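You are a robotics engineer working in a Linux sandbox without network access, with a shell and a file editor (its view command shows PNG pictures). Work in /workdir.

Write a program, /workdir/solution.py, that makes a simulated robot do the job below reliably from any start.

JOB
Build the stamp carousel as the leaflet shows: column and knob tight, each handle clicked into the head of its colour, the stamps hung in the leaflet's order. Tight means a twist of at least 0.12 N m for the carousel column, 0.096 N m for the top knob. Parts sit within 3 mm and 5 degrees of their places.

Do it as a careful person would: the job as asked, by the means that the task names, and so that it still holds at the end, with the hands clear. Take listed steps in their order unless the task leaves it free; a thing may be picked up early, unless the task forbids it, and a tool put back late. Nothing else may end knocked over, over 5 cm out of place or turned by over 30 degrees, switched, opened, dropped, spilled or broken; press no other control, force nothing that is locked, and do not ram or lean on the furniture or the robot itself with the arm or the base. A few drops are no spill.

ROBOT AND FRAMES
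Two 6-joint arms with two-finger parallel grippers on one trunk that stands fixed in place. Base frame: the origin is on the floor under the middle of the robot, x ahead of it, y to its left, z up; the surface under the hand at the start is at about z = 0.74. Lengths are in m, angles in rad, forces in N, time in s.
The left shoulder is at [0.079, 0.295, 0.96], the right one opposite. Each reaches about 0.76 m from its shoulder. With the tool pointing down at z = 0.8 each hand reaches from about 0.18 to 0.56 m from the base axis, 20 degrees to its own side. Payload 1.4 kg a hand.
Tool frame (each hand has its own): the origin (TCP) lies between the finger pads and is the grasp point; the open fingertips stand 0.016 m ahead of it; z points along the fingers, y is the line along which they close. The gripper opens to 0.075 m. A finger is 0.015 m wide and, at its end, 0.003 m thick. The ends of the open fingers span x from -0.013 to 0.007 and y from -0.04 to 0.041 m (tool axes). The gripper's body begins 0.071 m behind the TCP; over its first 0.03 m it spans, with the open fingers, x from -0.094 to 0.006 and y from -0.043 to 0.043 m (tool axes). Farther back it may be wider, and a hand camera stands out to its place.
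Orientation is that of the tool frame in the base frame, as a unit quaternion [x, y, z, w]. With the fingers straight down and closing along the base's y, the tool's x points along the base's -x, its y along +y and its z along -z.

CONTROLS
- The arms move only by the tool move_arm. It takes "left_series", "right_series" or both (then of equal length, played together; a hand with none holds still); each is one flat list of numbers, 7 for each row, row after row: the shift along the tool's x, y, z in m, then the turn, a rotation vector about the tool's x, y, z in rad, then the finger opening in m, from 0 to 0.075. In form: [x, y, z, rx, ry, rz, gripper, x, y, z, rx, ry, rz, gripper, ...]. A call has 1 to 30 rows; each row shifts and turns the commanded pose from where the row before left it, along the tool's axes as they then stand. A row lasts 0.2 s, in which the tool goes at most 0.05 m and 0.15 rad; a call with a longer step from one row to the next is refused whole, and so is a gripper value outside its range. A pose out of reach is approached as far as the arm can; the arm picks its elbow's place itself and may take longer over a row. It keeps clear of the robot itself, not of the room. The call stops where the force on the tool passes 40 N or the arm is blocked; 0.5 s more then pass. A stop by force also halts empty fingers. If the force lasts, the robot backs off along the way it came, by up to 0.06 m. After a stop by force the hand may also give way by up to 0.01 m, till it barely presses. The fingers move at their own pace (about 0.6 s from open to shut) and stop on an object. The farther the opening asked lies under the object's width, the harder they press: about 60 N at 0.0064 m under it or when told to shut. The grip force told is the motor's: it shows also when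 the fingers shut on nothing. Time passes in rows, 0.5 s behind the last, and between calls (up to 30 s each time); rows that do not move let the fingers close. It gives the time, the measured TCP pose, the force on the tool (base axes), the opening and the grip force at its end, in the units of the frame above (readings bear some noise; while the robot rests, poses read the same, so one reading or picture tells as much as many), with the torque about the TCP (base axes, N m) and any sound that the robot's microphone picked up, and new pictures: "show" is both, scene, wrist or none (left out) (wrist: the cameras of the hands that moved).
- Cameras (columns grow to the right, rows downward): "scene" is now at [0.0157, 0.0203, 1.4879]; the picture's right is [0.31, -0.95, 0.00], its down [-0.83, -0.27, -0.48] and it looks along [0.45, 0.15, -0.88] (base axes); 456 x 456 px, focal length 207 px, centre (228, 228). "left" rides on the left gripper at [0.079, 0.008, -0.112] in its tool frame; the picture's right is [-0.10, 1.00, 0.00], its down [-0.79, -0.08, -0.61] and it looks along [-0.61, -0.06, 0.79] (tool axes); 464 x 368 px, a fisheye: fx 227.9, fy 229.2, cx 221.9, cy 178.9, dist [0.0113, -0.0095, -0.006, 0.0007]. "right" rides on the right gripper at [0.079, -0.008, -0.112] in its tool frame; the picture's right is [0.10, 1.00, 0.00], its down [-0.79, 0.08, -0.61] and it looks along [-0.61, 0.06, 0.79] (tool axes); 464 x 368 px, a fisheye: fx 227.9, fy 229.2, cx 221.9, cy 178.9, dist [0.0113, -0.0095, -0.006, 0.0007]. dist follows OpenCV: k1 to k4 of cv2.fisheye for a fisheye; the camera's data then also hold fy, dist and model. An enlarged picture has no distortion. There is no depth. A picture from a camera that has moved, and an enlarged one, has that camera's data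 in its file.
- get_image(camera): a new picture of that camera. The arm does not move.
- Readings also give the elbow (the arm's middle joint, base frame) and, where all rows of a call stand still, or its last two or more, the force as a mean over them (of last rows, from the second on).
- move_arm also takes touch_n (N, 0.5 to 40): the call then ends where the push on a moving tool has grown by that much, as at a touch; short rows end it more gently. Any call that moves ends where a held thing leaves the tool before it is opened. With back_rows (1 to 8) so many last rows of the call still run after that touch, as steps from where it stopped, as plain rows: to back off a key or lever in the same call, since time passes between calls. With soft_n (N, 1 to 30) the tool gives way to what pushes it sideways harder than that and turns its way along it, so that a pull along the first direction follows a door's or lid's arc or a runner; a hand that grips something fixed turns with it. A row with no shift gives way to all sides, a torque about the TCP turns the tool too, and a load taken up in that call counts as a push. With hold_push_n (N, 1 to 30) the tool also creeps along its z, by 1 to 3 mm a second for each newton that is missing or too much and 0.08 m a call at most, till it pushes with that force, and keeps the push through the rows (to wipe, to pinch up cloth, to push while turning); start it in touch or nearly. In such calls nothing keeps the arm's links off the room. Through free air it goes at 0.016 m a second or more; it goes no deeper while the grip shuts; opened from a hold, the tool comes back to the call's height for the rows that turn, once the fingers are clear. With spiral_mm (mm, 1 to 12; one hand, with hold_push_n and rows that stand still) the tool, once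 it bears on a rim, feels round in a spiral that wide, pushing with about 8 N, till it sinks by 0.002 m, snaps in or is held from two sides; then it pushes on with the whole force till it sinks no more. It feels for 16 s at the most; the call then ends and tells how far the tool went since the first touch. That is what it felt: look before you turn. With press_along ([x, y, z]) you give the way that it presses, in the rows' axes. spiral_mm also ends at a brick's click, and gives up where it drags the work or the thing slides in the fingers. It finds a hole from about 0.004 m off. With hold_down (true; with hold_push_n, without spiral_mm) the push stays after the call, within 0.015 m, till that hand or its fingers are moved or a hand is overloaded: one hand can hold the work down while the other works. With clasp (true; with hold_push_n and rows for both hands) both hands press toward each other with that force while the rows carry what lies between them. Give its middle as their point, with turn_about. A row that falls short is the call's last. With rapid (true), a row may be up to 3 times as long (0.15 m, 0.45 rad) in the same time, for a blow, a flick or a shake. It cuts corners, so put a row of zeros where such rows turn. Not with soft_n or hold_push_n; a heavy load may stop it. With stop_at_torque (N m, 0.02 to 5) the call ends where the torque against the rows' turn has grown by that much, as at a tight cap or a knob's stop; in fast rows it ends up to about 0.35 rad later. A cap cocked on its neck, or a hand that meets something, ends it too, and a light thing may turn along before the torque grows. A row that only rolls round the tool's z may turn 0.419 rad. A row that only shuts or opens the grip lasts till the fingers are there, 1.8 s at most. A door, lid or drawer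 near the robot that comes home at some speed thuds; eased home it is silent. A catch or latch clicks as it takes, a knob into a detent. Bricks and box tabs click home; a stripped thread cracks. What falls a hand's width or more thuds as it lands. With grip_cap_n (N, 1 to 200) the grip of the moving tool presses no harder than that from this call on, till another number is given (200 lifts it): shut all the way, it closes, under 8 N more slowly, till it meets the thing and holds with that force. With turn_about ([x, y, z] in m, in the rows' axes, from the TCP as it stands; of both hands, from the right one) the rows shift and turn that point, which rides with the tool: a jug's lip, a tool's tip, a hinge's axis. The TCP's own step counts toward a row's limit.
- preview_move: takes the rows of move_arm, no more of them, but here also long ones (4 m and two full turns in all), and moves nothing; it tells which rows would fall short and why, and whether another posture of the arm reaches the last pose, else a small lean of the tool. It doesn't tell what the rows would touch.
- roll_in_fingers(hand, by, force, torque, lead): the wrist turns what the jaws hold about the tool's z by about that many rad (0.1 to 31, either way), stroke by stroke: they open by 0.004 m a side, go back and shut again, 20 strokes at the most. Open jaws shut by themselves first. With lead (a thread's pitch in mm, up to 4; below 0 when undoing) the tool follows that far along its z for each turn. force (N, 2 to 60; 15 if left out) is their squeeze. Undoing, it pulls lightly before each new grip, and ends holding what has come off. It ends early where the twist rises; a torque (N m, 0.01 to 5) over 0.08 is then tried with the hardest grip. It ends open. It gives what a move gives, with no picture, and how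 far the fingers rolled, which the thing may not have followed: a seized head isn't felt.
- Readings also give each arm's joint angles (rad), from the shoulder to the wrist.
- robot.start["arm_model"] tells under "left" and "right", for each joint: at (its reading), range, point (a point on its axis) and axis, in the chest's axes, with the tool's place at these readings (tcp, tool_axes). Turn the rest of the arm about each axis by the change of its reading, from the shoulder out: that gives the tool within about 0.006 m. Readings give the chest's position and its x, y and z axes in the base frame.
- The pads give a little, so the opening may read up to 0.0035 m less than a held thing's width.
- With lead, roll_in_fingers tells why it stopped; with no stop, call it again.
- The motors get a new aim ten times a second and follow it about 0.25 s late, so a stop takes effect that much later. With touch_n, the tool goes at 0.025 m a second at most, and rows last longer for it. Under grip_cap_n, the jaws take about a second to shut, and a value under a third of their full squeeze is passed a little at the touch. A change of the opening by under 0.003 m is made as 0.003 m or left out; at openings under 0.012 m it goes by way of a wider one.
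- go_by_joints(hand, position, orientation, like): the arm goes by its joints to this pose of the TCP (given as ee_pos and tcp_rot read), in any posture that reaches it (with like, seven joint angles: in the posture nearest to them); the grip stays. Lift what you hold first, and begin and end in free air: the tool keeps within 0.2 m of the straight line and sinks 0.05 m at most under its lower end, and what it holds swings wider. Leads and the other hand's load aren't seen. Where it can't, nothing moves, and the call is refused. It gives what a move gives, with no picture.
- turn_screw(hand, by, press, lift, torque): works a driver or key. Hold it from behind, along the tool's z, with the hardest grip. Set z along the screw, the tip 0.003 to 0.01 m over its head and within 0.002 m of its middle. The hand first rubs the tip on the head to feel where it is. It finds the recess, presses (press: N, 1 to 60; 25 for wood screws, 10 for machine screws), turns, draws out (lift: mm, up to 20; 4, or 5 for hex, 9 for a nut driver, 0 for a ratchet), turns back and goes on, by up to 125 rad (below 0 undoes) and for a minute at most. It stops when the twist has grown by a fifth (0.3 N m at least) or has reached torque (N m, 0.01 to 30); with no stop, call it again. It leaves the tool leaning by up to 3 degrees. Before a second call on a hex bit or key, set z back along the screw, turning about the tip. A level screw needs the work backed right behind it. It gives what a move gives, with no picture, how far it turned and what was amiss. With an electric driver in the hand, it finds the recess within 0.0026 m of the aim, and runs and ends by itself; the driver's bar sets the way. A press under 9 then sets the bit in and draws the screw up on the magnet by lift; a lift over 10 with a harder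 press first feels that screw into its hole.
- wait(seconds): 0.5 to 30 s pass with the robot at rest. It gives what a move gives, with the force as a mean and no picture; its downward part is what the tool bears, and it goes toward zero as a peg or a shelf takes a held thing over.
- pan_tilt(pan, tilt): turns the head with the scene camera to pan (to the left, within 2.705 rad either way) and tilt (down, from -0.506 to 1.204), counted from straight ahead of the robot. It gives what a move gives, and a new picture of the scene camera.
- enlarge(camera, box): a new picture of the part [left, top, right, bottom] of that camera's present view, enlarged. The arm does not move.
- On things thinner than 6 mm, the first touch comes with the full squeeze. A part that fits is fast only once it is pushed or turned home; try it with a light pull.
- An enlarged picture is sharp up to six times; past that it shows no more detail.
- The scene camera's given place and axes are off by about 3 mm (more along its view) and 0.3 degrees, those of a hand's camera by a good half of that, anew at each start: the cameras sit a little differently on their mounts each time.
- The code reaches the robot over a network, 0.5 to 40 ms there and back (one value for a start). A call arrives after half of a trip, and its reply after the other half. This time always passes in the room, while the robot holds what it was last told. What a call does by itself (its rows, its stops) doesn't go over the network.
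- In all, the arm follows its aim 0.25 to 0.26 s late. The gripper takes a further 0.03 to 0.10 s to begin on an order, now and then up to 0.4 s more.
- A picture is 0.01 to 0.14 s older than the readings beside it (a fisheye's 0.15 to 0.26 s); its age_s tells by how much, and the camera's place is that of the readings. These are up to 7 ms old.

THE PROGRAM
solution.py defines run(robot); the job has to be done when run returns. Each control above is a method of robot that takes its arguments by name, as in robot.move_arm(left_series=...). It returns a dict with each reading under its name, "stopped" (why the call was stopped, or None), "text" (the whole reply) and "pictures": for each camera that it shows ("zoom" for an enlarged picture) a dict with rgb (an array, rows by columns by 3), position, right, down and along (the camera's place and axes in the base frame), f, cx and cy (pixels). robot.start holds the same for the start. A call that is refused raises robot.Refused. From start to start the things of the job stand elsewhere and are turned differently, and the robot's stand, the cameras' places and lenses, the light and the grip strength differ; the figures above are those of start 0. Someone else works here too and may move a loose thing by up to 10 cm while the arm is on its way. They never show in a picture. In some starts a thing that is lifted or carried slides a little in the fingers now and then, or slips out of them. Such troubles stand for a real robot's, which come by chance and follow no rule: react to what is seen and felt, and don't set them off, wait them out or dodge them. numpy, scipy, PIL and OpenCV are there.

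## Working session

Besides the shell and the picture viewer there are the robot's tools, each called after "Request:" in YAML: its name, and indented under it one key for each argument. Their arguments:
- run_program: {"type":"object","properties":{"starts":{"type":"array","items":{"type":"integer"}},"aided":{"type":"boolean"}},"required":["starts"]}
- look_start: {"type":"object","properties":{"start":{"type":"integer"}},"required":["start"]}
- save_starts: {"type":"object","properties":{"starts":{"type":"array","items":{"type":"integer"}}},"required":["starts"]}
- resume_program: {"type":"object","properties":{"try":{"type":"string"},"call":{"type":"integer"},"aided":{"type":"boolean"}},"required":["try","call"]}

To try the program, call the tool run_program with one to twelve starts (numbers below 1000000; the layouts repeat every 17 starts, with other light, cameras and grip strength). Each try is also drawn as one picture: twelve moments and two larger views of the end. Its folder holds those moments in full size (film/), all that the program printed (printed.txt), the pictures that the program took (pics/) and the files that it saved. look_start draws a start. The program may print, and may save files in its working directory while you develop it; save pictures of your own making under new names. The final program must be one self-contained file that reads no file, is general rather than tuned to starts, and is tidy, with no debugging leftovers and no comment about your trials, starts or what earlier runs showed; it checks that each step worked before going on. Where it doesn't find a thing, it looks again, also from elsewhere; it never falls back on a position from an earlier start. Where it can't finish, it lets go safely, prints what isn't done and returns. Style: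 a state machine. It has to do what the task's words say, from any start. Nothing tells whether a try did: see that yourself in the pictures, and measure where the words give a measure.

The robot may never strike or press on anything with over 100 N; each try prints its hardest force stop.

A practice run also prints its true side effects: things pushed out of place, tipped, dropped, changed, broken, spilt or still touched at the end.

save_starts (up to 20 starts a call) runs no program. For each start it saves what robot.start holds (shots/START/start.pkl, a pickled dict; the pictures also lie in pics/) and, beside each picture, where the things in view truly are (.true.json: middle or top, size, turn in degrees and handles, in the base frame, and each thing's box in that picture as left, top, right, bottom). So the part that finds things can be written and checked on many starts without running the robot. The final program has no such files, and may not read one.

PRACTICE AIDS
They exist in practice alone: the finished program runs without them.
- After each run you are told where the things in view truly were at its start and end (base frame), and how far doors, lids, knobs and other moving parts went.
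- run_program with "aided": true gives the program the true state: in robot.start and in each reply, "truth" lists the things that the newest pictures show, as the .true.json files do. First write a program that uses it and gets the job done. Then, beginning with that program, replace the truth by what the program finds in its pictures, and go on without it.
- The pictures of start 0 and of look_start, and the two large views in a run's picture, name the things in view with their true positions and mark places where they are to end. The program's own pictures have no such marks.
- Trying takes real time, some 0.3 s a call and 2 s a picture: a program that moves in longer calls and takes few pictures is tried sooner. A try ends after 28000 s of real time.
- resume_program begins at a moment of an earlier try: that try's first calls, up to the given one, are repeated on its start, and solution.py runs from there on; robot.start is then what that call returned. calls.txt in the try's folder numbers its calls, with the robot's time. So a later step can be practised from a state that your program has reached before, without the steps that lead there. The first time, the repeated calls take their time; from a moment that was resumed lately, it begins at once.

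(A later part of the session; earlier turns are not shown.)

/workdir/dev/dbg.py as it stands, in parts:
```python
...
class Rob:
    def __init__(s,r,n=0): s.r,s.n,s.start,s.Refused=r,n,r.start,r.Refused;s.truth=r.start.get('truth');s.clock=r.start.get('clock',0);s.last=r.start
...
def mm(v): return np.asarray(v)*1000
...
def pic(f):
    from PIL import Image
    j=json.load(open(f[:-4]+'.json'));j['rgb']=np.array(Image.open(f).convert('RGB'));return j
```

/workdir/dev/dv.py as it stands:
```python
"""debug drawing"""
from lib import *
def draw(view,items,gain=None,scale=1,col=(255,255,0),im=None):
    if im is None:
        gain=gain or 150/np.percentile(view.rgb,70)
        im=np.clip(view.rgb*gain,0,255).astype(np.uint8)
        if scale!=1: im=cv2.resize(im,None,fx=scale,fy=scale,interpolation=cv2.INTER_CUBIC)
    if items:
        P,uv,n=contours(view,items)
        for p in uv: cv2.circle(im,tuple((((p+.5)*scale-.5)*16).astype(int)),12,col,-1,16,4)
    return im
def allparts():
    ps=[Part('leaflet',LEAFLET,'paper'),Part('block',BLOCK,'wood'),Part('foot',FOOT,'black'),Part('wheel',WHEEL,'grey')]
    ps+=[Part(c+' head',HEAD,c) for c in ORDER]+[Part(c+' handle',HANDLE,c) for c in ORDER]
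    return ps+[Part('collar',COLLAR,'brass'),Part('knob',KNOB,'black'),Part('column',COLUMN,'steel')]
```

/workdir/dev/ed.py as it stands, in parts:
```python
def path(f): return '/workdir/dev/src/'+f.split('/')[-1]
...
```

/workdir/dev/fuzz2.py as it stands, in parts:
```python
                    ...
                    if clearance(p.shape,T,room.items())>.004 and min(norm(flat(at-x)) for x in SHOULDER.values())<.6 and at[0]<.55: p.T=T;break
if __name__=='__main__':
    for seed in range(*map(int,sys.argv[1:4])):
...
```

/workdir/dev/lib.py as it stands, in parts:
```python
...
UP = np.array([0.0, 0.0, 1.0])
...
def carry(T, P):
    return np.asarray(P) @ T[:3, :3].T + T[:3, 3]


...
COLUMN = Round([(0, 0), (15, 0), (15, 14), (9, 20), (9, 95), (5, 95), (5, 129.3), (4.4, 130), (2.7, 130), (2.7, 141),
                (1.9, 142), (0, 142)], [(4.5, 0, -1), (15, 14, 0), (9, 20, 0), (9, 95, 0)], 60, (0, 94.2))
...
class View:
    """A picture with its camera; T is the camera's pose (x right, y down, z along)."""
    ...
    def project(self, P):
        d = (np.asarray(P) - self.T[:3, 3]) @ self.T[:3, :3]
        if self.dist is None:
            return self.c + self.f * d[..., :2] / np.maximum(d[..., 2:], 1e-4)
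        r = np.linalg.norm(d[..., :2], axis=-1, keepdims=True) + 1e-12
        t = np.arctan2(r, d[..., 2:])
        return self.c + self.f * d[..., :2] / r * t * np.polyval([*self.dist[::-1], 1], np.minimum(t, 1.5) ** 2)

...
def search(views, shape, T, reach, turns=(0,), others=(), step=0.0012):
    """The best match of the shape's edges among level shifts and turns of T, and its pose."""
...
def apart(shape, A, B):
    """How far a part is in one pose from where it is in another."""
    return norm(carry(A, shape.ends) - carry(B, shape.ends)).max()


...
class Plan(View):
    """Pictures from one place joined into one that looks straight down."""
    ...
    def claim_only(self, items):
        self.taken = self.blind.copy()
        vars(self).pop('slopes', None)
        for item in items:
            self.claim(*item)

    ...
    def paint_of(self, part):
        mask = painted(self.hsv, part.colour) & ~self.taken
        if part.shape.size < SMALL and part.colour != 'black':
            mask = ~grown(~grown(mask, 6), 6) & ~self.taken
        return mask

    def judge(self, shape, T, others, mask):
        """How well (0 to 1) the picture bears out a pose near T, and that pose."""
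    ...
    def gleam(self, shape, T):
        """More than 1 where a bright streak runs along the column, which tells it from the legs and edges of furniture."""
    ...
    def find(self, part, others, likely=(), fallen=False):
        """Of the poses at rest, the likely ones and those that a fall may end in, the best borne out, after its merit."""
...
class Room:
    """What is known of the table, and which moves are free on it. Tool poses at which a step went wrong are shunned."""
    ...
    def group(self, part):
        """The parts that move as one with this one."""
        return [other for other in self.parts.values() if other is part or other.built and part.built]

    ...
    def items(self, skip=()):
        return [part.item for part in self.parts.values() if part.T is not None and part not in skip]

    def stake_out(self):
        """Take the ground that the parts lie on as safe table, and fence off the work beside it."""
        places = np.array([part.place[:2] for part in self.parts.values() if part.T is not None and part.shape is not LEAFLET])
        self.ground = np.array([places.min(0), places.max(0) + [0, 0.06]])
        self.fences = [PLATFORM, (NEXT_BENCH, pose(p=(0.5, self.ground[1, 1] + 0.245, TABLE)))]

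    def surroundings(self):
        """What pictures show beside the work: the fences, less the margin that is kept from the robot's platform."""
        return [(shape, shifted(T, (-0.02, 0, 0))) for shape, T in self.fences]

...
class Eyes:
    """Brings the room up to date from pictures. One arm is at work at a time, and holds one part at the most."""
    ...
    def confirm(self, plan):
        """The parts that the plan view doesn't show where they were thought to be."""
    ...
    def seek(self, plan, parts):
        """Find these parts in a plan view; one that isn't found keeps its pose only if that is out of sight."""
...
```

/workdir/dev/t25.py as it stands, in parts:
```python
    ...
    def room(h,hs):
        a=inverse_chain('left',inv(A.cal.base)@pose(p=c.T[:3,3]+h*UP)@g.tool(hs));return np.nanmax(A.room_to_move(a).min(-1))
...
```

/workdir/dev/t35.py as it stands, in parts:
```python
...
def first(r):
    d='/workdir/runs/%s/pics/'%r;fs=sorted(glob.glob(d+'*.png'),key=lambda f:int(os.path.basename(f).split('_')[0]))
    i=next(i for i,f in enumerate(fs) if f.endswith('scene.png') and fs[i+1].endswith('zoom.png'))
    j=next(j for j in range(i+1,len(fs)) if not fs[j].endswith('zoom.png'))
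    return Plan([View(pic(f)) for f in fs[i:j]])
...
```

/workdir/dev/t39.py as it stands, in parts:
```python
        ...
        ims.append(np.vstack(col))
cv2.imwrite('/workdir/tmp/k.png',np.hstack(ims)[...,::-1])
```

```bash
cd /workdir; cat dev/src/20_vision.py; grep -n "COLUMN" -A6 dev/src/15_shapes.py | head -60; sed -n 80,200p dev/dbg.py
```

```text
# ---------------------------------------------------------------- seeing

GAMMA = 1.5


class View:
    """A picture with its camera; T is the camera's pose (x right, y down, z along)."""

    CONTRAST = np.float32([[0.58, 1.1, 0.6], [0.58, -1.1, 0.6], [0.58, 0, -1.2]]) / GAMMA

    def __init__(self, picture, T=None):
        self.rgb = picture['rgb']
        axes = np.column_stack([picture['right'], picture['down'], picture['along']])
        self.told = pose(Rot.from_matrix(axes).as_matrix(), picture['position'])
        self.T = self.told if T is None else T
        self.f = np.array([picture['f'], picture.get('fy', picture['f'])])
        self.c = np.array([picture['cx'], picture['cy']]) - 0.5
        self.dist = picture['dist'] if picture.get('model') == 'fisheye' else None
        self.size = np.array(self.rgb.shape[1::-1])
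        self.light = cv2.GaussianBlur((self.rgb.astype(np.float32) + 25) ** GAMMA, (0, 0), 0.8)
        self.blind = np.zeros(self.rgb.shape[:2], bool)

    def project(self, P):
        d = (np.asarray(P) - self.T[:3, 3]) @ self.T[:3, :3]
        if self.dist is None:
            return self.c + self.f * d[..., :2] / np.maximum(d[..., 2:], 1e-4)
        r = np.linalg.norm(d[..., :2], axis=-1, keepdims=True) + 1e-12
        t = np.arctan2(r, d[..., 2:])
        return self.c + self.f * d[..., :2] / r * t * np.polyval([*self.dist[::-1], 1], np.minimum(t, 1.5) ** 2)

    def ray(self, uv):
        m = (np.asarray(uv, float) - self.c) / self.f
        if self.dist is None:
            d = np.concatenate([m, np.ones_like(m[..., :1])], -1)
        else:
            t = r = np.linalg.norm(m, axis=-1, keepdims=True) + 1e-12
            for _ in range(5):
                t = r / np.polyval([*self.dist[::-1], 1], t * t)
            d = np.concatenate([m / r * np.sin(t), np.cos(t)], -1)
        return d / np.linalg.norm(d, axis=-1, keepdims=True) @ self.T[:3, :3].T

    def at_height(self, uv, z):
        d = self.ray(uv)
        return self.T[:3, 3] + d * ((z - self.T[2, 3]) / d[..., 2:])

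    def shows(self, uv, border=2):
        ok = np.all((uv >= border) & (uv < self.size - 1 - border), axis=-1)
        ij = np.clip(np.nan_to_num(uv), 0, self.size - 1).round().astype(int)
        return ok & ~self.blind[ij[..., 1], ij[..., 0]]

    def cover(self, blocks, T):
        """The pixels that convex blocks cover, as a window of the picture and a mask in it."""
        if self.dist is not None:
            blocks = [np.concatenate([(b[:, None] * t + b * (1 - t)).reshape(-1, 3) for t in (0.5, 0.25)])
                      if len(b) == 8 else b for b in blocks]
        corners = [np.clip(self.project(carry(T, block)), -3000, 3000) for block in blocks]
        low = np.clip(np.vstack(corners).min(0) - 8, 0, self.size - 1).astype(int)
        high = np.clip(np.vstack(corners).max(0) + 9, low + 1, self.size).astype(int)
        mask = np.zeros((high - low)[::-1], np.uint8)
        for uv in corners:
            cv2.fillConvexPoly(mask, cv2.convexHull((16 * (uv - low)).astype(np.int32)), 1, shift=4)
        return np.s_[low[1]:high[1], low[0]:high[0]], mask

    def mask(self, blocks, T, rim=2):
        window, mask = self.cover(blocks, T)
        self.blind[window] |= grown(mask, rim)

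    def mask_hand(self, tool, opening):
        self.mask(hand_blocks(opening), tool, int(1.5 + 0.008 * self.f[0]))
        if self.dist is not None:
            self.blind[int(self.c[1] + 0.45 * self.f[1]):] = True

    def sample(self, uv):
        uv = uv.astype(np.float32)
        return cv2.remap(self.light, uv[..., 0], uv[..., 1], cv2.INTER_LINEAR, borderMode=cv2.BORDER_REPLICATE)

    @cached_property
    def slopes(self):
        """For twelve directions, how much of an edge runs across each, and how much the light rises along it."""
        tones = np.log(self.light) @ self.CONTRAST
        gx, gy = cv2.Sobel(tones, -1, 1, 0) / 8, cv2.Sobel(tones, -1, 0, 1) / 8
        xx, xy, yy = (gx * gx).sum(2), (gx * gy).sum(2), (gy * gy).sum(2)
        angle, size = 0.5 * np.arctan2(2 * xy, xx - yy), np.sqrt(xx + yy)
        size = np.maximum(size - cv2.GaussianBlur(size, (0, 0), 1.5), 0)
        size = size / (size + 0.006) * ~self.blind
        maps = np.empty((12, 2, *size.shape), np.float32)
        for layers, way in zip(maps, np.arange(12, dtype=np.float32) * np.pi / 12):
            edge = size * np.cos(2 * (angle - way)).clip(-0.5, 1) ** 3
            rise = edge.clip(0) * np.sign(gx[..., 0] * np.cos(way) + gy[..., 0] * np.sin(way))
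            layers[:] = [cv2.GaussianBlur(layer, (0, 0), 1.1) for layer in (edge, rise)]
        return maps

    def matches(self, uv, normal, low, high):
        """How well edge points match at every second shift from low to high."""
        total = np.zeros(((high - low) // 2 + 1)[::-1], np.float32)
        for corner, way in zip(uv.round().astype(int) + low, ways(normal) % 12):
            skip = np.maximum(0, (1 - corner) // 2)
            u, v = corner + 2 * skip
            target = total[skip[1]:, skip[0]:]
            edge = self.slopes[way, 0, v:v + 2 * target.shape[0]:2, u:u + 2 * target.shape[1]:2]
            target[:edge.shape[0], :edge.shape[1]] += edge
        return total / max(len(uv), 1)

    def match(self, shape, T, shifts, others=()):
        """How well the shape's edges match at each shift in space.

        The shiny column is known best by its steps and by the shade along its sides."""
        P, uv, normal = contour(self, shape, T, others, 3.0)
        u, v = np.clip(self.project(P + shifts[:, None]).round().astype(int), 0, self.size - 1).transpose(2, 0, 1)
        way = ways(normal)
        edge = self.slopes[way % 12, 0, v, u]
        if shape is not COLUMN:
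            return edge.sum(1) / max(len(P), 20)
        step = np.abs(normal @ unit(np.subtract(*self.project(carry(T, [0.1 * UP, 0 * UP]))))) > 0.5
        side = edge + np.where(way < 12, -0.35, 0.35) * self.slopes[way % 12, 1, v, u]
        return (2 * edge[:, step].sum(1) / max(step.sum(), 20) + side[:, ~step].sum(1) / max((~step).sum(), 20)) / 3

    def agreement(self, shape, T, others=()):
        """The share of the shape's edge points at which the picture has an edge that runs the same way."""
        _, uv, normal = contour(self, shape, T, others, 3.0)
        if not len(uv):
            return 0.0
        offset, strength = find_edges(self, uv, normal, 2)
        at, aside = uv + offset[:, None] * normal, np.c_[normal[:, 1], -normal[:, 0]]
        cross = norm(np.diff(np.log(self.sample(np.stack([at - aside, at + aside], 1))), axis=1) @ self.CONTRAST)[:, 0] / 2
        good = np.clip((strength - 2 * cross) / 0.012, 0, 1) * np.exp(-0.5 * (offset / 1.2) ** 2)
        return good.sum() / max(len(uv), 12)


def ways(normal):
    return np.round(np.arctan2(normal[:, 1], normal[:, 0]) / np.pi * 12).astype(int) % 24


def grown(mask, by):
    return cv2.dilate(mask.astype(np.uint8), cv2.getStructuringElement(cv2.MORPH_ELLIPSE, (2 * by + 1,) * 2)) > 0


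def peaks(values, apart, count):
    """The pixels of the highest values that lie apart, with these values."""
    values, found = values.copy(), []
    for _ in range(count):
        _, best, _, at = cv2.minMaxLoc(values)
        found.append((np.array(at), best))
        cv2.circle(values, at, apart, -1, -1)
    return found


def contour(view, shape, T, others=(), spacing=4.0, whole=False):
    """The shape's visible edge points in space, their pixels and their normals in the picture."""
    eye = carry(inv(T), view.T[:3, 3])
    P, D = shape.edges(eye, spacing * norm(eye) / view.f[0])
    P, D = carry(T, P), D @ T[:3, :3].T
    keep = view.shows(view.project(P)) | whole
    for other, To in others:
        if To is not T and keep.any():
            back = inv(To)
            keep[keep] = ~other.hides(carry(back, P[keep]), carry(back, view.T[:3, 3]), 0.0005)
    P, uv = P[keep], view.project(P[keep])
    along = unit(view.project(P + 1e-4 * D[keep]) - uv)
    return P, uv, np.c_[along[:, 1], -along[:, 0]]


def contours(view, items, others=(), spacing=4.0):
    found = [contour(view, shape, T, [*others, *items], spacing) for shape, T in items]
    return [np.concatenate(x) for x in zip(*found)]


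def search(views, shape, T, reach, turns=(0,), others=(), step=0.0012):
    """The best match of the shape's edges among level shifts and turns of T, and its pose."""
    span = np.arange(-int(reach / step), int(reach / step) + 1) * step
    shifts = np.stack(np.meshgrid(span, span, [0]), -1).reshape(-1, 3)
    found = []
    for turn in turns if np.sin(slant(T)) > 0.1 or type(shape) is not Round else (0,):
        tried = turned(T, UP * turn, carry(T, shape.bulb))
        match = np.mean([view.match(shape, tried, shifts, others) for view in views], 0)
        found.append((match.max(), shifted(tried, shifts[match.argmax()])))
    return max(found, key=lambda entry: entry[0])


def find_edges(view, uv, normal, reach):
    """How far along its normal each point lies from the best edge, and that edge's strength."""
    s = np.arange(-reach - 2, reach + 2.01, 0.5)
    line = uv[:, None] + s[None, :, None] * normal[:, None]
    aside = np.c_[normal[:, 1], -normal[:, 0]][:, None]
    light = sum(view.sample(line + k * aside) for k in (-1.2, 0, 1.2))
    tones = light / light.mean(1, keepdims=True) @ view.CONTRAST
    slope = np.linalg.norm(tones[:, 4:] - tones[:, :-4], axis=2) / 2
    s = s[2:-2]
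    slope *= view.shows(line[:, 2:-2], 1)
    mid = slope[:, 1:-1]
    peak = (mid >= slope[:, :-2]) & (mid > slope[:, 2:])
    merit = peak * np.sqrt(mid) * np.exp(-0.5 * (s[1:-1] / (0.8 * reach)) ** 2)
    k, rows = merit.argmax(1) + 1, np.arange(len(uv))
    a, b, c = slope[rows, k - 1], slope[rows, k], slope[rows, k + 1]
    return s[k] + 0.25 * np.clip((c - a) / np.maximum(2 * b - a - c, 1e-9), -1, 1), b * (merit.max(1) > 0)


def edge_rows(view, P, uv, normal, about, reach):
    """Weighted least-squares rows that tie a twist of the points to the edges found."""
    offset, strength = find_edges(view, uv, normal, reach)
    g = np.stack([np.einsum('ij,ij->i', view.project(P + 1e-5 * e) - uv, normal) / 1e-5 for e in np.eye(3)], 1)
    return np.c_[g, np.cross(P - about, g)], offset, np.clip((strength - 0.008) / 0.04, 0, 1)


def solve_robust(J, offset, weight, info, pull, scale):
    x = np.zeros(J.shape[1])
    for k in range(5):
        w = weight / (1 + ((offset - J @ x) / (scale * (2.5, 1.5, 1, 1, 1)[k])) ** 2) ** 2 / (3 * scale) ** 2
        H = J.T @ (w[:, None] * J)
        x = np.linalg.solve(H + info, J.T @ (w * offset) + info @ pull)
    return x, H


def fit(views, items, about, sigma, others=(), reaches=(8, 5, 3, 2), frame=np.eye(3), M=np.eye(4)):
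    """The rigid motion, with spread sigma about a point, that lays the items' edges on the pictures', sought from M on.

    Also gives the share of edge points that were found, and how firmly they fix the motion."""
    B = np.kron(np.eye(2), frame)
    info = B @ np.diag(1 / np.square(sigma)) @ B.T
    support, H = 0.0, np.zeros((6, 6))
    for reach in reaches:
        centre = carry(M, about)
        seen = [(view, contours(view, [(shape, M @ T) for shape, T in items], others)) for view in views]
        rows = [edge_rows(view, *edges, centre, reach) for view, edges in seen if len(edges[0])]
        if not rows:
            return M, 0.0, H
        J, offset, weight = (np.concatenate(x) for x in zip(*rows))
        x, H = solve_robust(J, offset, weight, info, -np.r_[centre - about, rotvec(M[:3, :3])], max(0.6, reach / 4))
        M = moved(M, x, centre)
        support = np.sum((weight > 0.15) & (np.abs(offset - J @ x) < 1.2)) / max(len(J), 12)
    return M, support, H


def locate(view, items, others, reach):
    """How well and how firmly the things in a picture fix its camera's pose, and that pose.

    The given pose may be off by reach pixels; by a few only if that is 0."""
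    def turn_to(roll):
        view.T = given @ pose(rot(UP * roll))
        _, uv, normal = contours(view, items, others)
        near = np.array([reach, reach])
        spot, match = peaks(view.matches(uv, normal, -near, near), 1, 1)[0]
        if not len(uv):
            return 0.0, given
        return match, turned(view.T, swing(view.ray(uv.mean(0) + 2 * spot - near), view.ray(uv.mean(0))), view.T[:3, 3])

    given, found = view.T, []
    starts = best_first([turn_to(roll) for roll in np.linspace(-0.003, 0.003, 1 + reach // 10 * 2) * reach])[:3] if reach else [(1, given)]
    view.T, sigma = given, np.repeat([0.002, 0.008], 3) * (1 + reach / 7)
    for _, start in starts:
        M, support, H = fit([view], items, given[:3, 3], sigma, others, (12, 10, 8, 5, 3, 2, 2) if reach > 12 else (6, 4, 3, 2, 2),
                            M=given @ inv(start))
        found.append((support, 9 * H, inv(M) @ given))
    return best_first(found)[0]
189:COLUMN = Round([(0, 0), (15, 0), (15, 14), (9, 20), (9, 95), (5, 95), (5, 129.3), (4.4, 130), (2.7, 130), (2.7, 141),
190-                (1.9, 142), (0, 142)], [(4.5, 0, -1), (15, 14, 0), (9, 20, 0), (9, 95, 0)], 60, (0, 94.2))
191-KNOB = Round([(0, 0), (9.6, 0), (9.6, 14), (14, 14), (14.7, 15.2), (14.7, 26.3), (12.7, 28), (0, 28)], (), 18, (0, 180, 90))
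192-COLLAR = Round([(0, 0), (11.9, 0), (11.9, 11), (0, 11)], [(5.5, 11, 1), (5.5, 0, -1)], 5.5, (0, 90))
193-FOOT = Round([(0, 0), (55.5, 0), (55.5, 11.7), (54.8, 12.7), (53, 13.3), (14, 22), (3.9, 22), (3.9, 32), (3, 34), (0, 34)])
194-WHEEL = Wheel([(0, 0), (80, 0), (80, 4), (14, 4), (14, 24), (0, 24)], [(5.5, 24, 1)])
195-CAROUSEL = Round([(0, 0), (56, 0), (56, 67), (75, 67), (81, 117), (73, 147), (15, 158), (0, 158)])
        parts=list(parts);old={p:p.T for p in parts};f(self,plan,parts)
        if len(parts)<19:
            for p in parts: log('  [%d] sought %s:'%(self.robot.n,p.name),None if p.T is None else (mm(p.place),'tilt %.0f'%np.degrees(slant(p.T)),None if old[p] is None else 'moved %.1f'%mm(apart(p.shape,p.T,old[p]))))
        snap(self,plan,'plan')
    @wrap(Eyes,'confirm')
    def _(f,self,plan):
        old={p:p.T for p in self.room.parts.values()};r=f(self,plan)
        for p,T in old.items():
            if T is not None and p.T is not None and not p.built and apart(p.shape,p.T,T)>.001: log('  [%d] confirm moved %s'%(self.robot.n,p.name),diff(p.T,T,p.shape.bulb)[[0,1,2,5]])
        return r
    @wrap(Eyes,'follow_carousel')
    def _(f,self,plan):
        f(self,plan);w=self.room['wheel']
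        if self.room.hung(): log('  [%d] wheel tilt %.0f stamps'%(self.robot.n,mm(slant(w.T))),*[mm(carry(inv(hanging(w,self.first_slot+ORDER.index(p.colour))),p.T[:3,3])) for p in self.room.hung()])
    @wrap(Hands,'lower')
    def _(f,self,base,height,*a,**k):
        Q=self.arm.T@self.hold;r=f(self,base,height,*a,**k);P=self.arm.T@self.hold
        v=unit(flat(Q[:3,3]-self.arm.camera[:3,3]));d=Q[:3,3]-base.T[:3,3]
        log('  [%d] lower %.1f %s ->'%(self.robot.n,height*1e3,a),mm(P[:3,3]-base.T[:3,3]),mm(P[:2,2]),'from',mm([d@v,np.cross(v,d)[2],d[2]]),mm(Q[:2,2]));return r
    @wrap(Hands,'twist')
    def _(f,self,base,to,*a,**k):
        r=f(self,base,to,*a,**k);P=self.arm.T@self.hold
        log('  [%d] twist %.2f -> %.2f Nm'%(self.robot.n,to,r),mm(P[:3,3]-base.T[:3,3]),'open %.1f'%mm(self.arm.opening));return r
    @wrap(Hands,'take')
    def _(f,self,part,g,h=None):
        log('  [%d] take %s %s grip %d lean %.0f merit %.2f at'%(self.robot.n,part.name,g.arm.side,g.grip,np.degrees(g.lean),self.room.rate(g,part,part.T).max()),mm(part.place),'SKEW' if g.skew else '')
        try: f(self,part,g,h)
        finally: log('  [%d] took: opening %.1f (width %.1f)'%(self.robot.n,mm(g.arm.opening),mm(g.width)))
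    @wrap(Hands,'put')
    def _(f,self,goal,*a,**k):
        log('  [%d] put %s at'%(self.robot.n,self.held.name),mm(carry(goal,self.held.shape.bulb)));f(self,goal,*a,**k)
    @wrap(Arm,'settle')
    def _(f,self,T,about,*a,**k):
        n=self.robot.n;r=f(self,T,about,*a,**k);log('  [%d] settle(%d)'%(self.robot.n,self.robot.n-n),diff(self.T,T,about));return r
    @wrap(Arm,'follow')
    def _(f,self,path,*a,**k):
        r=f(self,path,*a,**k)
        open('moves.txt','a').write('%d %s %.1f rows %d a %s short %s pull %s %s\n'%(self.robot.n,self.side[0],self.robot.clock,len(path),np.round(self.a,2).tolist(),mm(r[0]),mm(self.aim-self.q),k.get('force','')));return r
    @wrap(Job,'step')
    def _(f,self):
        CUR[0]=self
        if self.state is not State.CHOOSE:
            log('== [%d] %s %s  robot %.0f s, real %.0f s'%(self.robot.n,self.state.name,self.undone()[:1],self.robot.clock,time.time()-T0))
        save(self)
        if self.state is State.CHOOSE and self.robot.truth: open('truth.jsonl','a').write(json.dumps([self.robot.n,self.robot.truth],default=lambda o:o.tolist())+'\n')
        if STOP[0] and STOP[0](self): raise Stop()
        return f(self)
    def pr(*a):
        log('!! [%d]'%CUR[0].robot.n,*a);print('[%d]'%CUR[0].robot.n,*a)
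        e=sys.exc_info()[1]
        if e is not None and not isinstance(e,Setback): log(traceback.format_exc());print(traceback.format_exc()[-500:])
    lib.print=pr
class Stop(Exception): pass
CUR=[None];STOP=[None]
def drive(robot,stop=None,prepare=None,at=None):
    trace();STOP[0]=stop
    J=ck(*at,robot) if at else Job(Rob(robot))
    log('started',time.strftime('%H:%M:%S'))
    CUR[0]=J
    if prepare: prepare(J)
    try: J.run()
    except Stop: print('stopped at',J.robot.n,J.state.name)
    except Exception: log(traceback.format_exc());print(traceback.format_exc()[-600:])
    print('calls %d robot %.0f s real %.0f s'%(J.robot.n,J.robot.clock,time.time()-T0));log('END real %.0f'%(time.time()-T0))
    return J
def pic(f):
    from PIL import Image
    j=json.load(open(f[:-4]+'.json'));j['rgb']=np.array(Image.open(f).convert('RGB'));return j
```

```bash
cd /workdir/dev; cat > t40.py <<'E'
from dbg import *
import glob
def plans(r):
    d='/workdir/runs/%s/pics/'%r;fs=sorted(glob.glob(d+'*.png'),key=lambda f:int(os.path.basename(f).split('_')[0]))
    for i,f in enumerate(fs[:-1]):
        if f.endswith('scene.png') and fs[i+1].endswith('zoom.png'):
            j=next((j for j in range(i+1,len(fs)) if not fs[j].endswith('zoom.png')),len(fs))
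            yield os.path.basename(f),(lambda i=i,j=j:Plan([View(pic(f)) for f in fs[i:j]]))
if __name__=='__main__':
  r=sys.argv[1]
  class R: pass
  E=Eyes.__new__(Eyes);E.room=room=Room();E.held=None
  rows=[]
  for k,(n,mk) in enumerate(plans(r)):
    plan=mk();col=room['column']
    if col.T is not None:
        o=room.items([col]);m,T=plan.judge(COLUMN,col.T,o,plan.paint_of(col));print(n,'confirm %.2f gleam %.2f'%(m,plan.gleam(COLUMN,T)),mm(carry(T,COLUMN.ends)).tolist())
    un=E.confirm(plan);E.seek(plan,un)
    if k==0: room.stake_out()
    plan.claim_only(room.items([col])+room.surroundings())
    m,T=plan.find(col,room.items([col]))
    print(n,[p.name for p in un][:4],'find %.2f'%m,None if T is None else (np.round(mm(carry(T,COLUMN.ends))).tolist(),'gleam %.2f'%plan.gleam(COLUMN,T)),flush=True)
    u,v=plan.project(np.r_[.5,.27,.755]).astype(int);w=np.s_[v-100:v+100,u-130:u+130]
    rows.append(np.vstack([draw(plan,room.items(),scale=1)[w],plan.rgb.astype(np.uint8)[w]]))
  im=np.vstack([np.hstack((rows[i:i+5]+[0*rows[0]]*5)[:5]) for i in range(0,len(rows),5)])
  cv2.imwrite('/workdir/tmp/k.png',cv2.convertScaleAbs(cv2.resize(im,None,fx=1.45,fy=1.45),alpha=1.6)[...,::-1])
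E
time python3 t40.py 072_start157
```

```text
009_scene.png ['leaflet', 'block', 'foot', 'wheel'] find 0.27 ([[458.0, 155.0, 756.0], [448.0, 296.0, 746.0]], 'gleam 1.24')
054_scene.png ['column'] find 0.39 ([[463.0, 213.0, 756.0], [453.0, 354.0, 746.0]], 'gleam 1.60')
076_scene.png confirm 0.24 gleam 1.60 [[466.16045730428675, 213.13970680607267, 755.9850519181537], [456.6414536455487, 354.43808694639057, 745.58522792603]]
076_scene.png ['column'] find 0.27 ([[192.0, -257.0, 756.0], [333.0, -270.0, 746.0]], 'gleam 1.00')
110_scene.png ['foot', 'column'] find 0.29 ([[204.0, 147.0, 756.0], [207.0, 5.0, 746.0]], 'gleam 1.00')
125_scene.png confirm 0.31 gleam 1.00 [[204.40532380404815, 140.57120580762844, 755.9850519181537], [207.23750809826768, -1.019127171203199, 745.58522792603]]
125_scene.png [] find 0.56 ([[448.0, 345.0, 756.0], [464.0, 204.0, 746.0]], 'gleam 1.60')
140_scene.png confirm 0.30 gleam 1.00 [[205.602021393155, 147.78317318243464, 755.9850519181537], [205.60202139315498, 6.164517416561627, 745.58522792603]]
140_scene.png [] find 0.28 ([[192.0, -258.0, 756.0], [333.0, -270.0, 746.0]], 'gleam 1.00')
154_scene.png confirm 0.31 gleam 1.00 [[204.4053238040481, 140.57120580762842, 755.9850519181537], [207.23750809826763, -1.019127171203199, 745.58522792603]]
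154_scene.png [] find 0.26 ([[210.0, -291.0, 756.0], [202.0, -149.0, 746.0]], 'gleam 1.00')
186_scene.png confirm 0.29 gleam 1.00 [[204.4053238040481, 144.1712058076284, 755.9850519181537], [207.23750809826763, 2.5808728287967933, 745.58522792603]]
186_scene.png [] find 0.56 ([[448.0, 345.0, 756.0], [464.0, 204.0, 746.0]], 'gleam 1.60')
214_scene.png confirm 0.33 gleam 1.00 [[204.4053238040481, 140.57120580762842, 755.9850519181537], [207.23750809826763, -1.019127171203199, 745.58522792603]]
214_scene.png [] find 0.35 ([[293.0, 130.0, 740.0], [293.0, 130.0, 882.0]], 'gleam 1.00')
227_scene.png confirm 0.28 gleam 1.00 [[204.4053238040481, 142.97120580762842, 755.9850519181537], [207.23750809826763, 1.3808728287968142, 745.58522792603]]
227_scene.png ['collar'] find 0.33 ([[293.0, 130.0, 740.0], [293.0, 130.0, 882.0]], 'gleam 1.00')
252_scene.png confirm 0.32 gleam 1.00 [[204.4053238040481, 140.57120580762842, 755.9850519181537], [207.23750809826763, -1.019127171203199, 745.58522792603]]
252_scene.png ['yellow handle', 'green handle'] find 0.84 ([[400.0, 123.0, 756.0], [457.0, -6.0, 746.0]], 'gleam 1.60')
real	3m10.783s
user	3m6.168s
sys	0m1.187s
```

View /workdir/tmp/k.png

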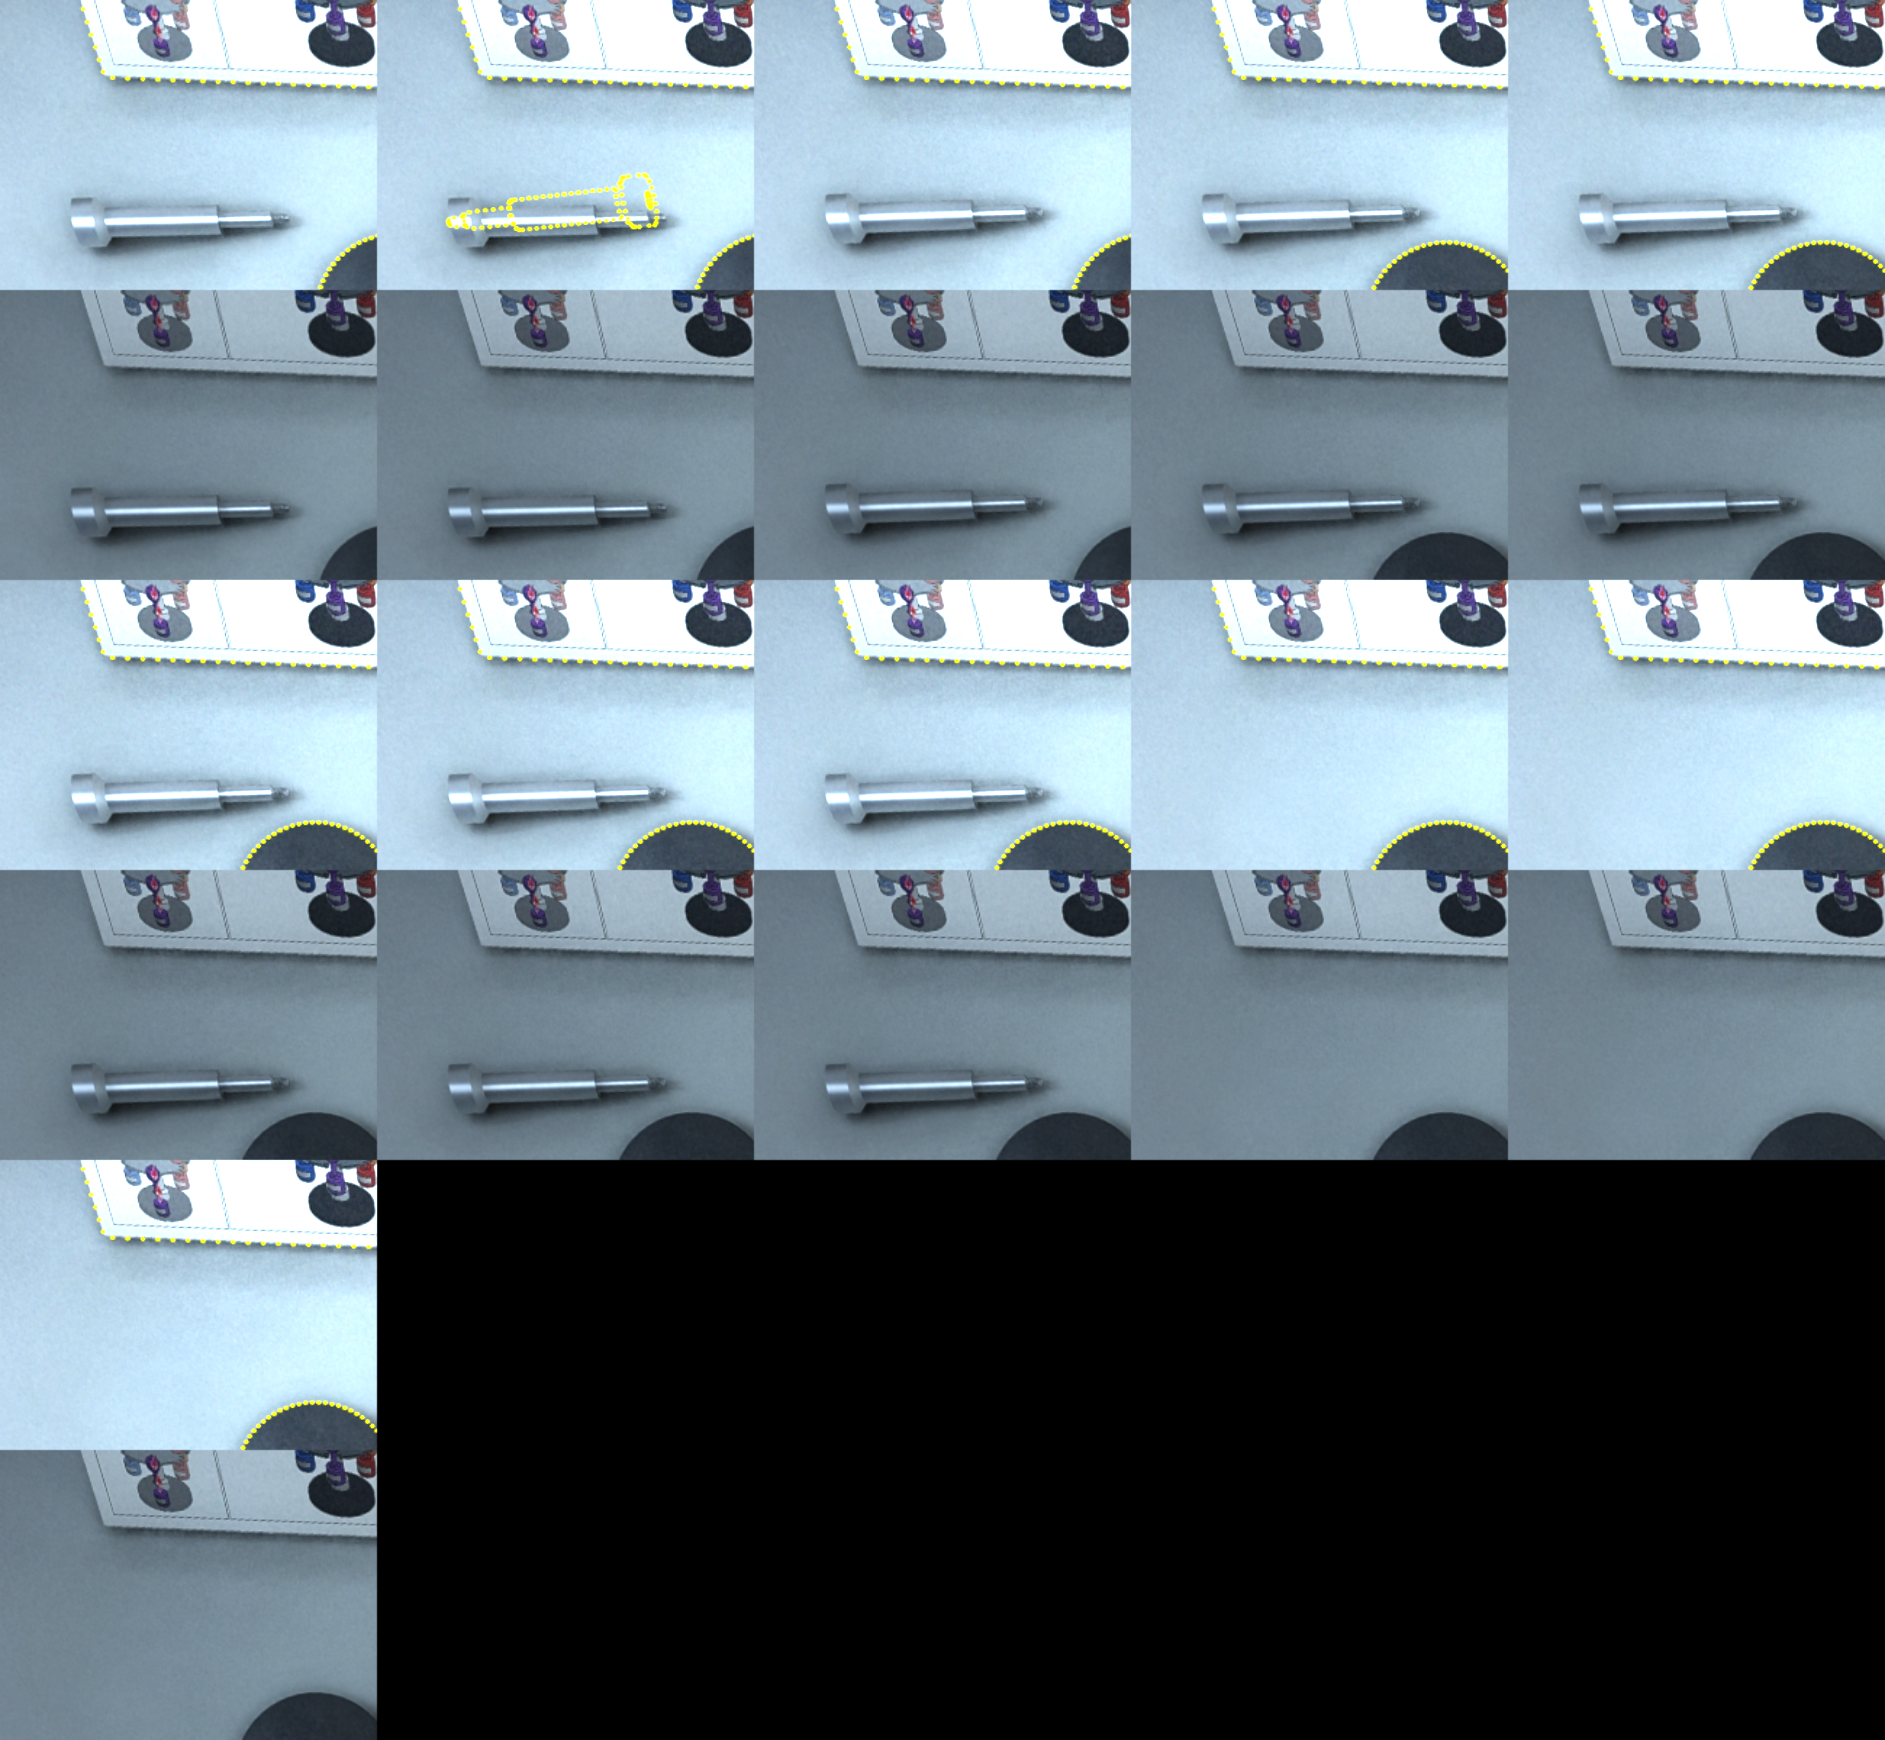

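```bash
cd /workdir; cat dev/t33.py; echo ----; cat dev/t34.py; echo ----; ls tmp/first | wc -l; ls runs | wc -l; for r in runs/*; do [ -d $r/pics ] && ls $r/pics | grep -q zoom && echo $r; done | wc -l; df -h /workdir | tail -1; grep -n "def surroundings" -B2 -A14 dev/src/35_planning.py; grep -n "def stake_out" -A22 dev/src/35_planning.py; grep -n "def items" -A8 dev/src/35_planning.py
```

```text
"""first surveys of past runs: merits of the finds, and distance from the same layout's first result"""
from dbg import *
import glob
cv2.setNumThreads(1)
class R: start=pickle.load(open('/workdir/shots/4/start.pkl','rb'));Refused=Exception
M={}
f0=Plan.find
def find(self,part,*a,**k):
    r=f0(self,part,*a,**k);M[part.name]=r[0];return r
Plan.find=find
runs=[r for r in sorted(os.listdir('/workdir/runs')) if r[:3] in('052','056','057','058','063','064','067','070','071')]
k,n=map(int,sys.argv[1:3])
for r in runs[::-1][k::n]:
    d='/workdir/runs/%s/pics/'%r;fs=sorted(glob.glob(d+'*.png'),key=lambda f:int(os.path.basename(f).split('_')[0]))
    i=next(i for i,f in enumerate(fs) if f.endswith('scene.png') and fs[i+1].endswith('zoom.png'))
    j=next(j for j in range(i+1,len(fs)) if not fs[j].endswith('zoom.png'))
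    plan=Plan([View(pic(f)) for f in fs[i:j]]);E=Eyes(R());M.clear()
    E.seek(plan,E.confirm(plan))
    pickle.dump({p.name:(p.T,M.get(p.name)) for p in E.room.parts.values()},open('/workdir/tmp/first/%s.pkl'%r,'wb'))
----
from dbg import *
import glob,collections
L=collections.defaultdict(list)
for f in sorted(glob.glob('/workdir/tmp/first/*.pkl')):
    s=int(f.split('start')[1][:-4]);L[s%17].append((s,pickle.load(open(f,'rb'))))
sh={p.name:p.shape for p in Room().parts.values()}
low=[]
for k in sorted(L):
    for n in sh:
        P=np.array([carry(d[n][0],sh[n].bulb) if d[n][0] is not None else [np.nan]*3 for s,d in L[k]]);med=np.nanmedian(P,0)
        for (s,d),p in zip(L[k],P):
            e=norm(p-med)
            if not e<0.02: print('layout',k,'start',s,n,'off',mm(e),d[n][1])
            low.append(((d[n][1] or 0)-SURE.get(sh[n],.5),k,s,n))
for x in sorted(low)[:30]: print('%.2f layout %d start %d %s'%x)
----
108
211
187
/dev/vda        252G   17G   65G  21% /
126-        self.fences = [PLATFORM, (NEXT_BENCH, pose(p=(0.5, self.ground[1, 1] + 0.245, TABLE)))]
127-
128:    def surroundings(self):
129-        """What pictures show beside the work: the fences, less the margin that is kept from the robot's platform."""
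130-        return [(shape, shifted(T, (-0.02, 0, 0))) for shape, T in self.fences]
131-
132-    @contextmanager
133-    def fenced(self, item):
134-        """Plan as if one more thing stood on the table."""
135-        self.fences.append(item)
136-        yield
137-        self.fences.pop()
138-
139-    def inland(self, P):
140-        """How far points lie inside the safe ground."""
141-        return np.minimum(P[..., :2] - self.ground[0], self.ground[1] - P[..., :2]).min(-1)
142-
122:    def stake_out(self):
123-        """Take the ground that the parts lie on as safe table, and fence off the work beside it."""
124-        places = np.array([part.place[:2] for part in self.parts.values() if part.T is not None and part.shape is not LEAFLET])
125-        self.ground = np.array([places.min(0), places.max(0) + [0, 0.06]])
126-        self.fences = [PLATFORM, (NEXT_BENCH, pose(p=(0.5, self.ground[1, 1] + 0.245, TABLE)))]
127-
128-    def surroundings(self):
129-        """What pictures show beside the work: the fences, less the margin that is kept from the robot's platform."""
130-        return [(shape, shifted(T, (-0.02, 0, 0))) for shape, T in self.fences]
131-
132-    @contextmanager
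133-    def fenced(self, item):
134-        """Plan as if one more thing stood on the table."""
135-        self.fences.append(item)
136-        yield
137-        self.fences.pop()
138-
139-    def inland(self, P):
140-        """How far points lie inside the safe ground."""
141-        return np.minimum(P[..., :2] - self.ground[0], self.ground[1] - P[..., :2]).min(-1)
142-
143-    def grid(self):
144-        return np.stack(np.meshgrid(*(np.arange(low, high, 0.01) for low, high in self.ground.T), [0]), -1).reshape(-1, 3)
119:    def items(self, skip=()):
120-        return [part.item for part in self.parts.values() if part.T is not None and part not in skip]
121-
122-    def stake_out(self):
123-        """Take the ground that the parts lie on as safe table, and fence off the work beside it."""
124-        places = np.array([part.place[:2] for part in self.parts.values() if part.T is not None and part.shape is not LEAFLET])
125-        self.ground = np.array([places.min(0), places.max(0) + [0, 0.06]])
126-        self.fences = [PLATFORM, (NEXT_BENCH, pose(p=(0.5, self.ground[1, 1] + 0.245, TABLE)))]
127-
```

```bash
cd /workdir/dev; sed -i "s/in('052','056','057','058','063','064','067','070','071')/in('072','073')/" t33.py; (python3 t33.py 0 2 & python3 t33.py 1 2; wait); ls ../tmp/first | wc -l
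cat > t41.py <<'E'
"""cache plan views of the first two surveys"""
from t40 import *
cv2.setNumThreads(1)
os.makedirs('/workdir/tmp/plans',exist_ok=True)
k,n=map(int,sys.argv[1:3])
for f in sorted(glob.glob('/workdir/tmp/first/*.pkl'))[k::n]:
    r=os.path.basename(f)[:-4]
    for i,(name,mk) in enumerate(plans(r)):
        if i>=(9 if r=='072_start157' else 2): break
        p=mk();pickle.dump((np.clip(p.rgb*200,0,65535).astype(np.uint16),p.blind,p.T,p.f,p.c),open('/workdir/tmp/plans/%s_%d.pkl'%(r,i),'wb'))
E
time (python3 t41.py 0 2 & python3 t41.py 1 2; wait); du -sh ../tmp/plans; ls ../tmp/plans | wc -l
```

```text
121
1.7G	../tmp/plans
249
real	1m2.554s
user	1m35.992s
sys	0m5.158s
```

```bash
cd /workdir/dev; cat > t42.py <<'E'
from dbg import *
import glob,collections
cv2.setNumThreads(1)
def load(f):
    rgb,blind,T,fo,c=pickle.load(open(f,'rb'))
    p=Plan.__new__(Plan)
    View.__init__(p,dict(right=T[:3,0],down=T[:3,1],along=T[:3,2],position=T[:3,3],f=fo[0],cx=c[0]+.5,cy=c[1]+.5,rgb=rgb.astype(np.float32)/200))
    p.blind=blind;p.taken=blind.copy();return p
def room_of(f):
    r=os.path.basename(f)[:-6];d=pickle.load(open('/workdir/tmp/first/%s.pkl'%r,'rb'));room=Room()
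    for n in d: room[n].T=d[n][0]
    return room
def start_of(f): return int(re.search(r'start(\d+)',f).group(1))
FILES=sorted(glob.glob('/workdir/tmp/plans/*.pkl'))
if __name__=='__main__':
    L=collections.defaultdict(list)
    for f in FILES:
        T=room_of(f)['column'].T
        if T is not None: L[start_of(f)%17].append(T)
    med={k:min(v,key=lambda A:sum(min(apart(COLUMN,A,B),.02) for B in v)) for k,v in L.items()}
    out={};tiles=[]
    for f in sorted(FILES,key=lambda f:(start_of(f)%17,f)):
        p=load(f);room=room_of(f);col=room['column'];o=room.items([col]);p.claim_only(o)
        m,T=search([p],COLUMN,med[start_of(f)%17],0.012,np.linspace(-.05,.05,11),o,0.001)
        out[f]=T
        if f.endswith('_1.pkl'):
            u,v=p.project(carry(T,.07*UP)).astype(int);w=np.s_[v-80:v+80,u-80:u+80]
            im=draw(p,[(COLUMN,T)],scale=1)[w].copy();cv2.putText(im,'%d %.2f'%(start_of(f),2*m),(2,12),0,.45,(0,255,0),1);tiles.append(im)
    pickle.dump(out,open('/workdir/tmp/coltruth.pkl','wb'))
    tiles+=[0*tiles[0]]*12
    cv2.imwrite('/workdir/tmp/k.png',np.vstack([np.hstack(tiles[i:i+12]) for i in range(0,len(tiles)-12,12)])[...,::-1])
E
time python3 t42.py
```

```text
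real	5m49.354s
user	5m29.327s
sys	0m11.950s
```

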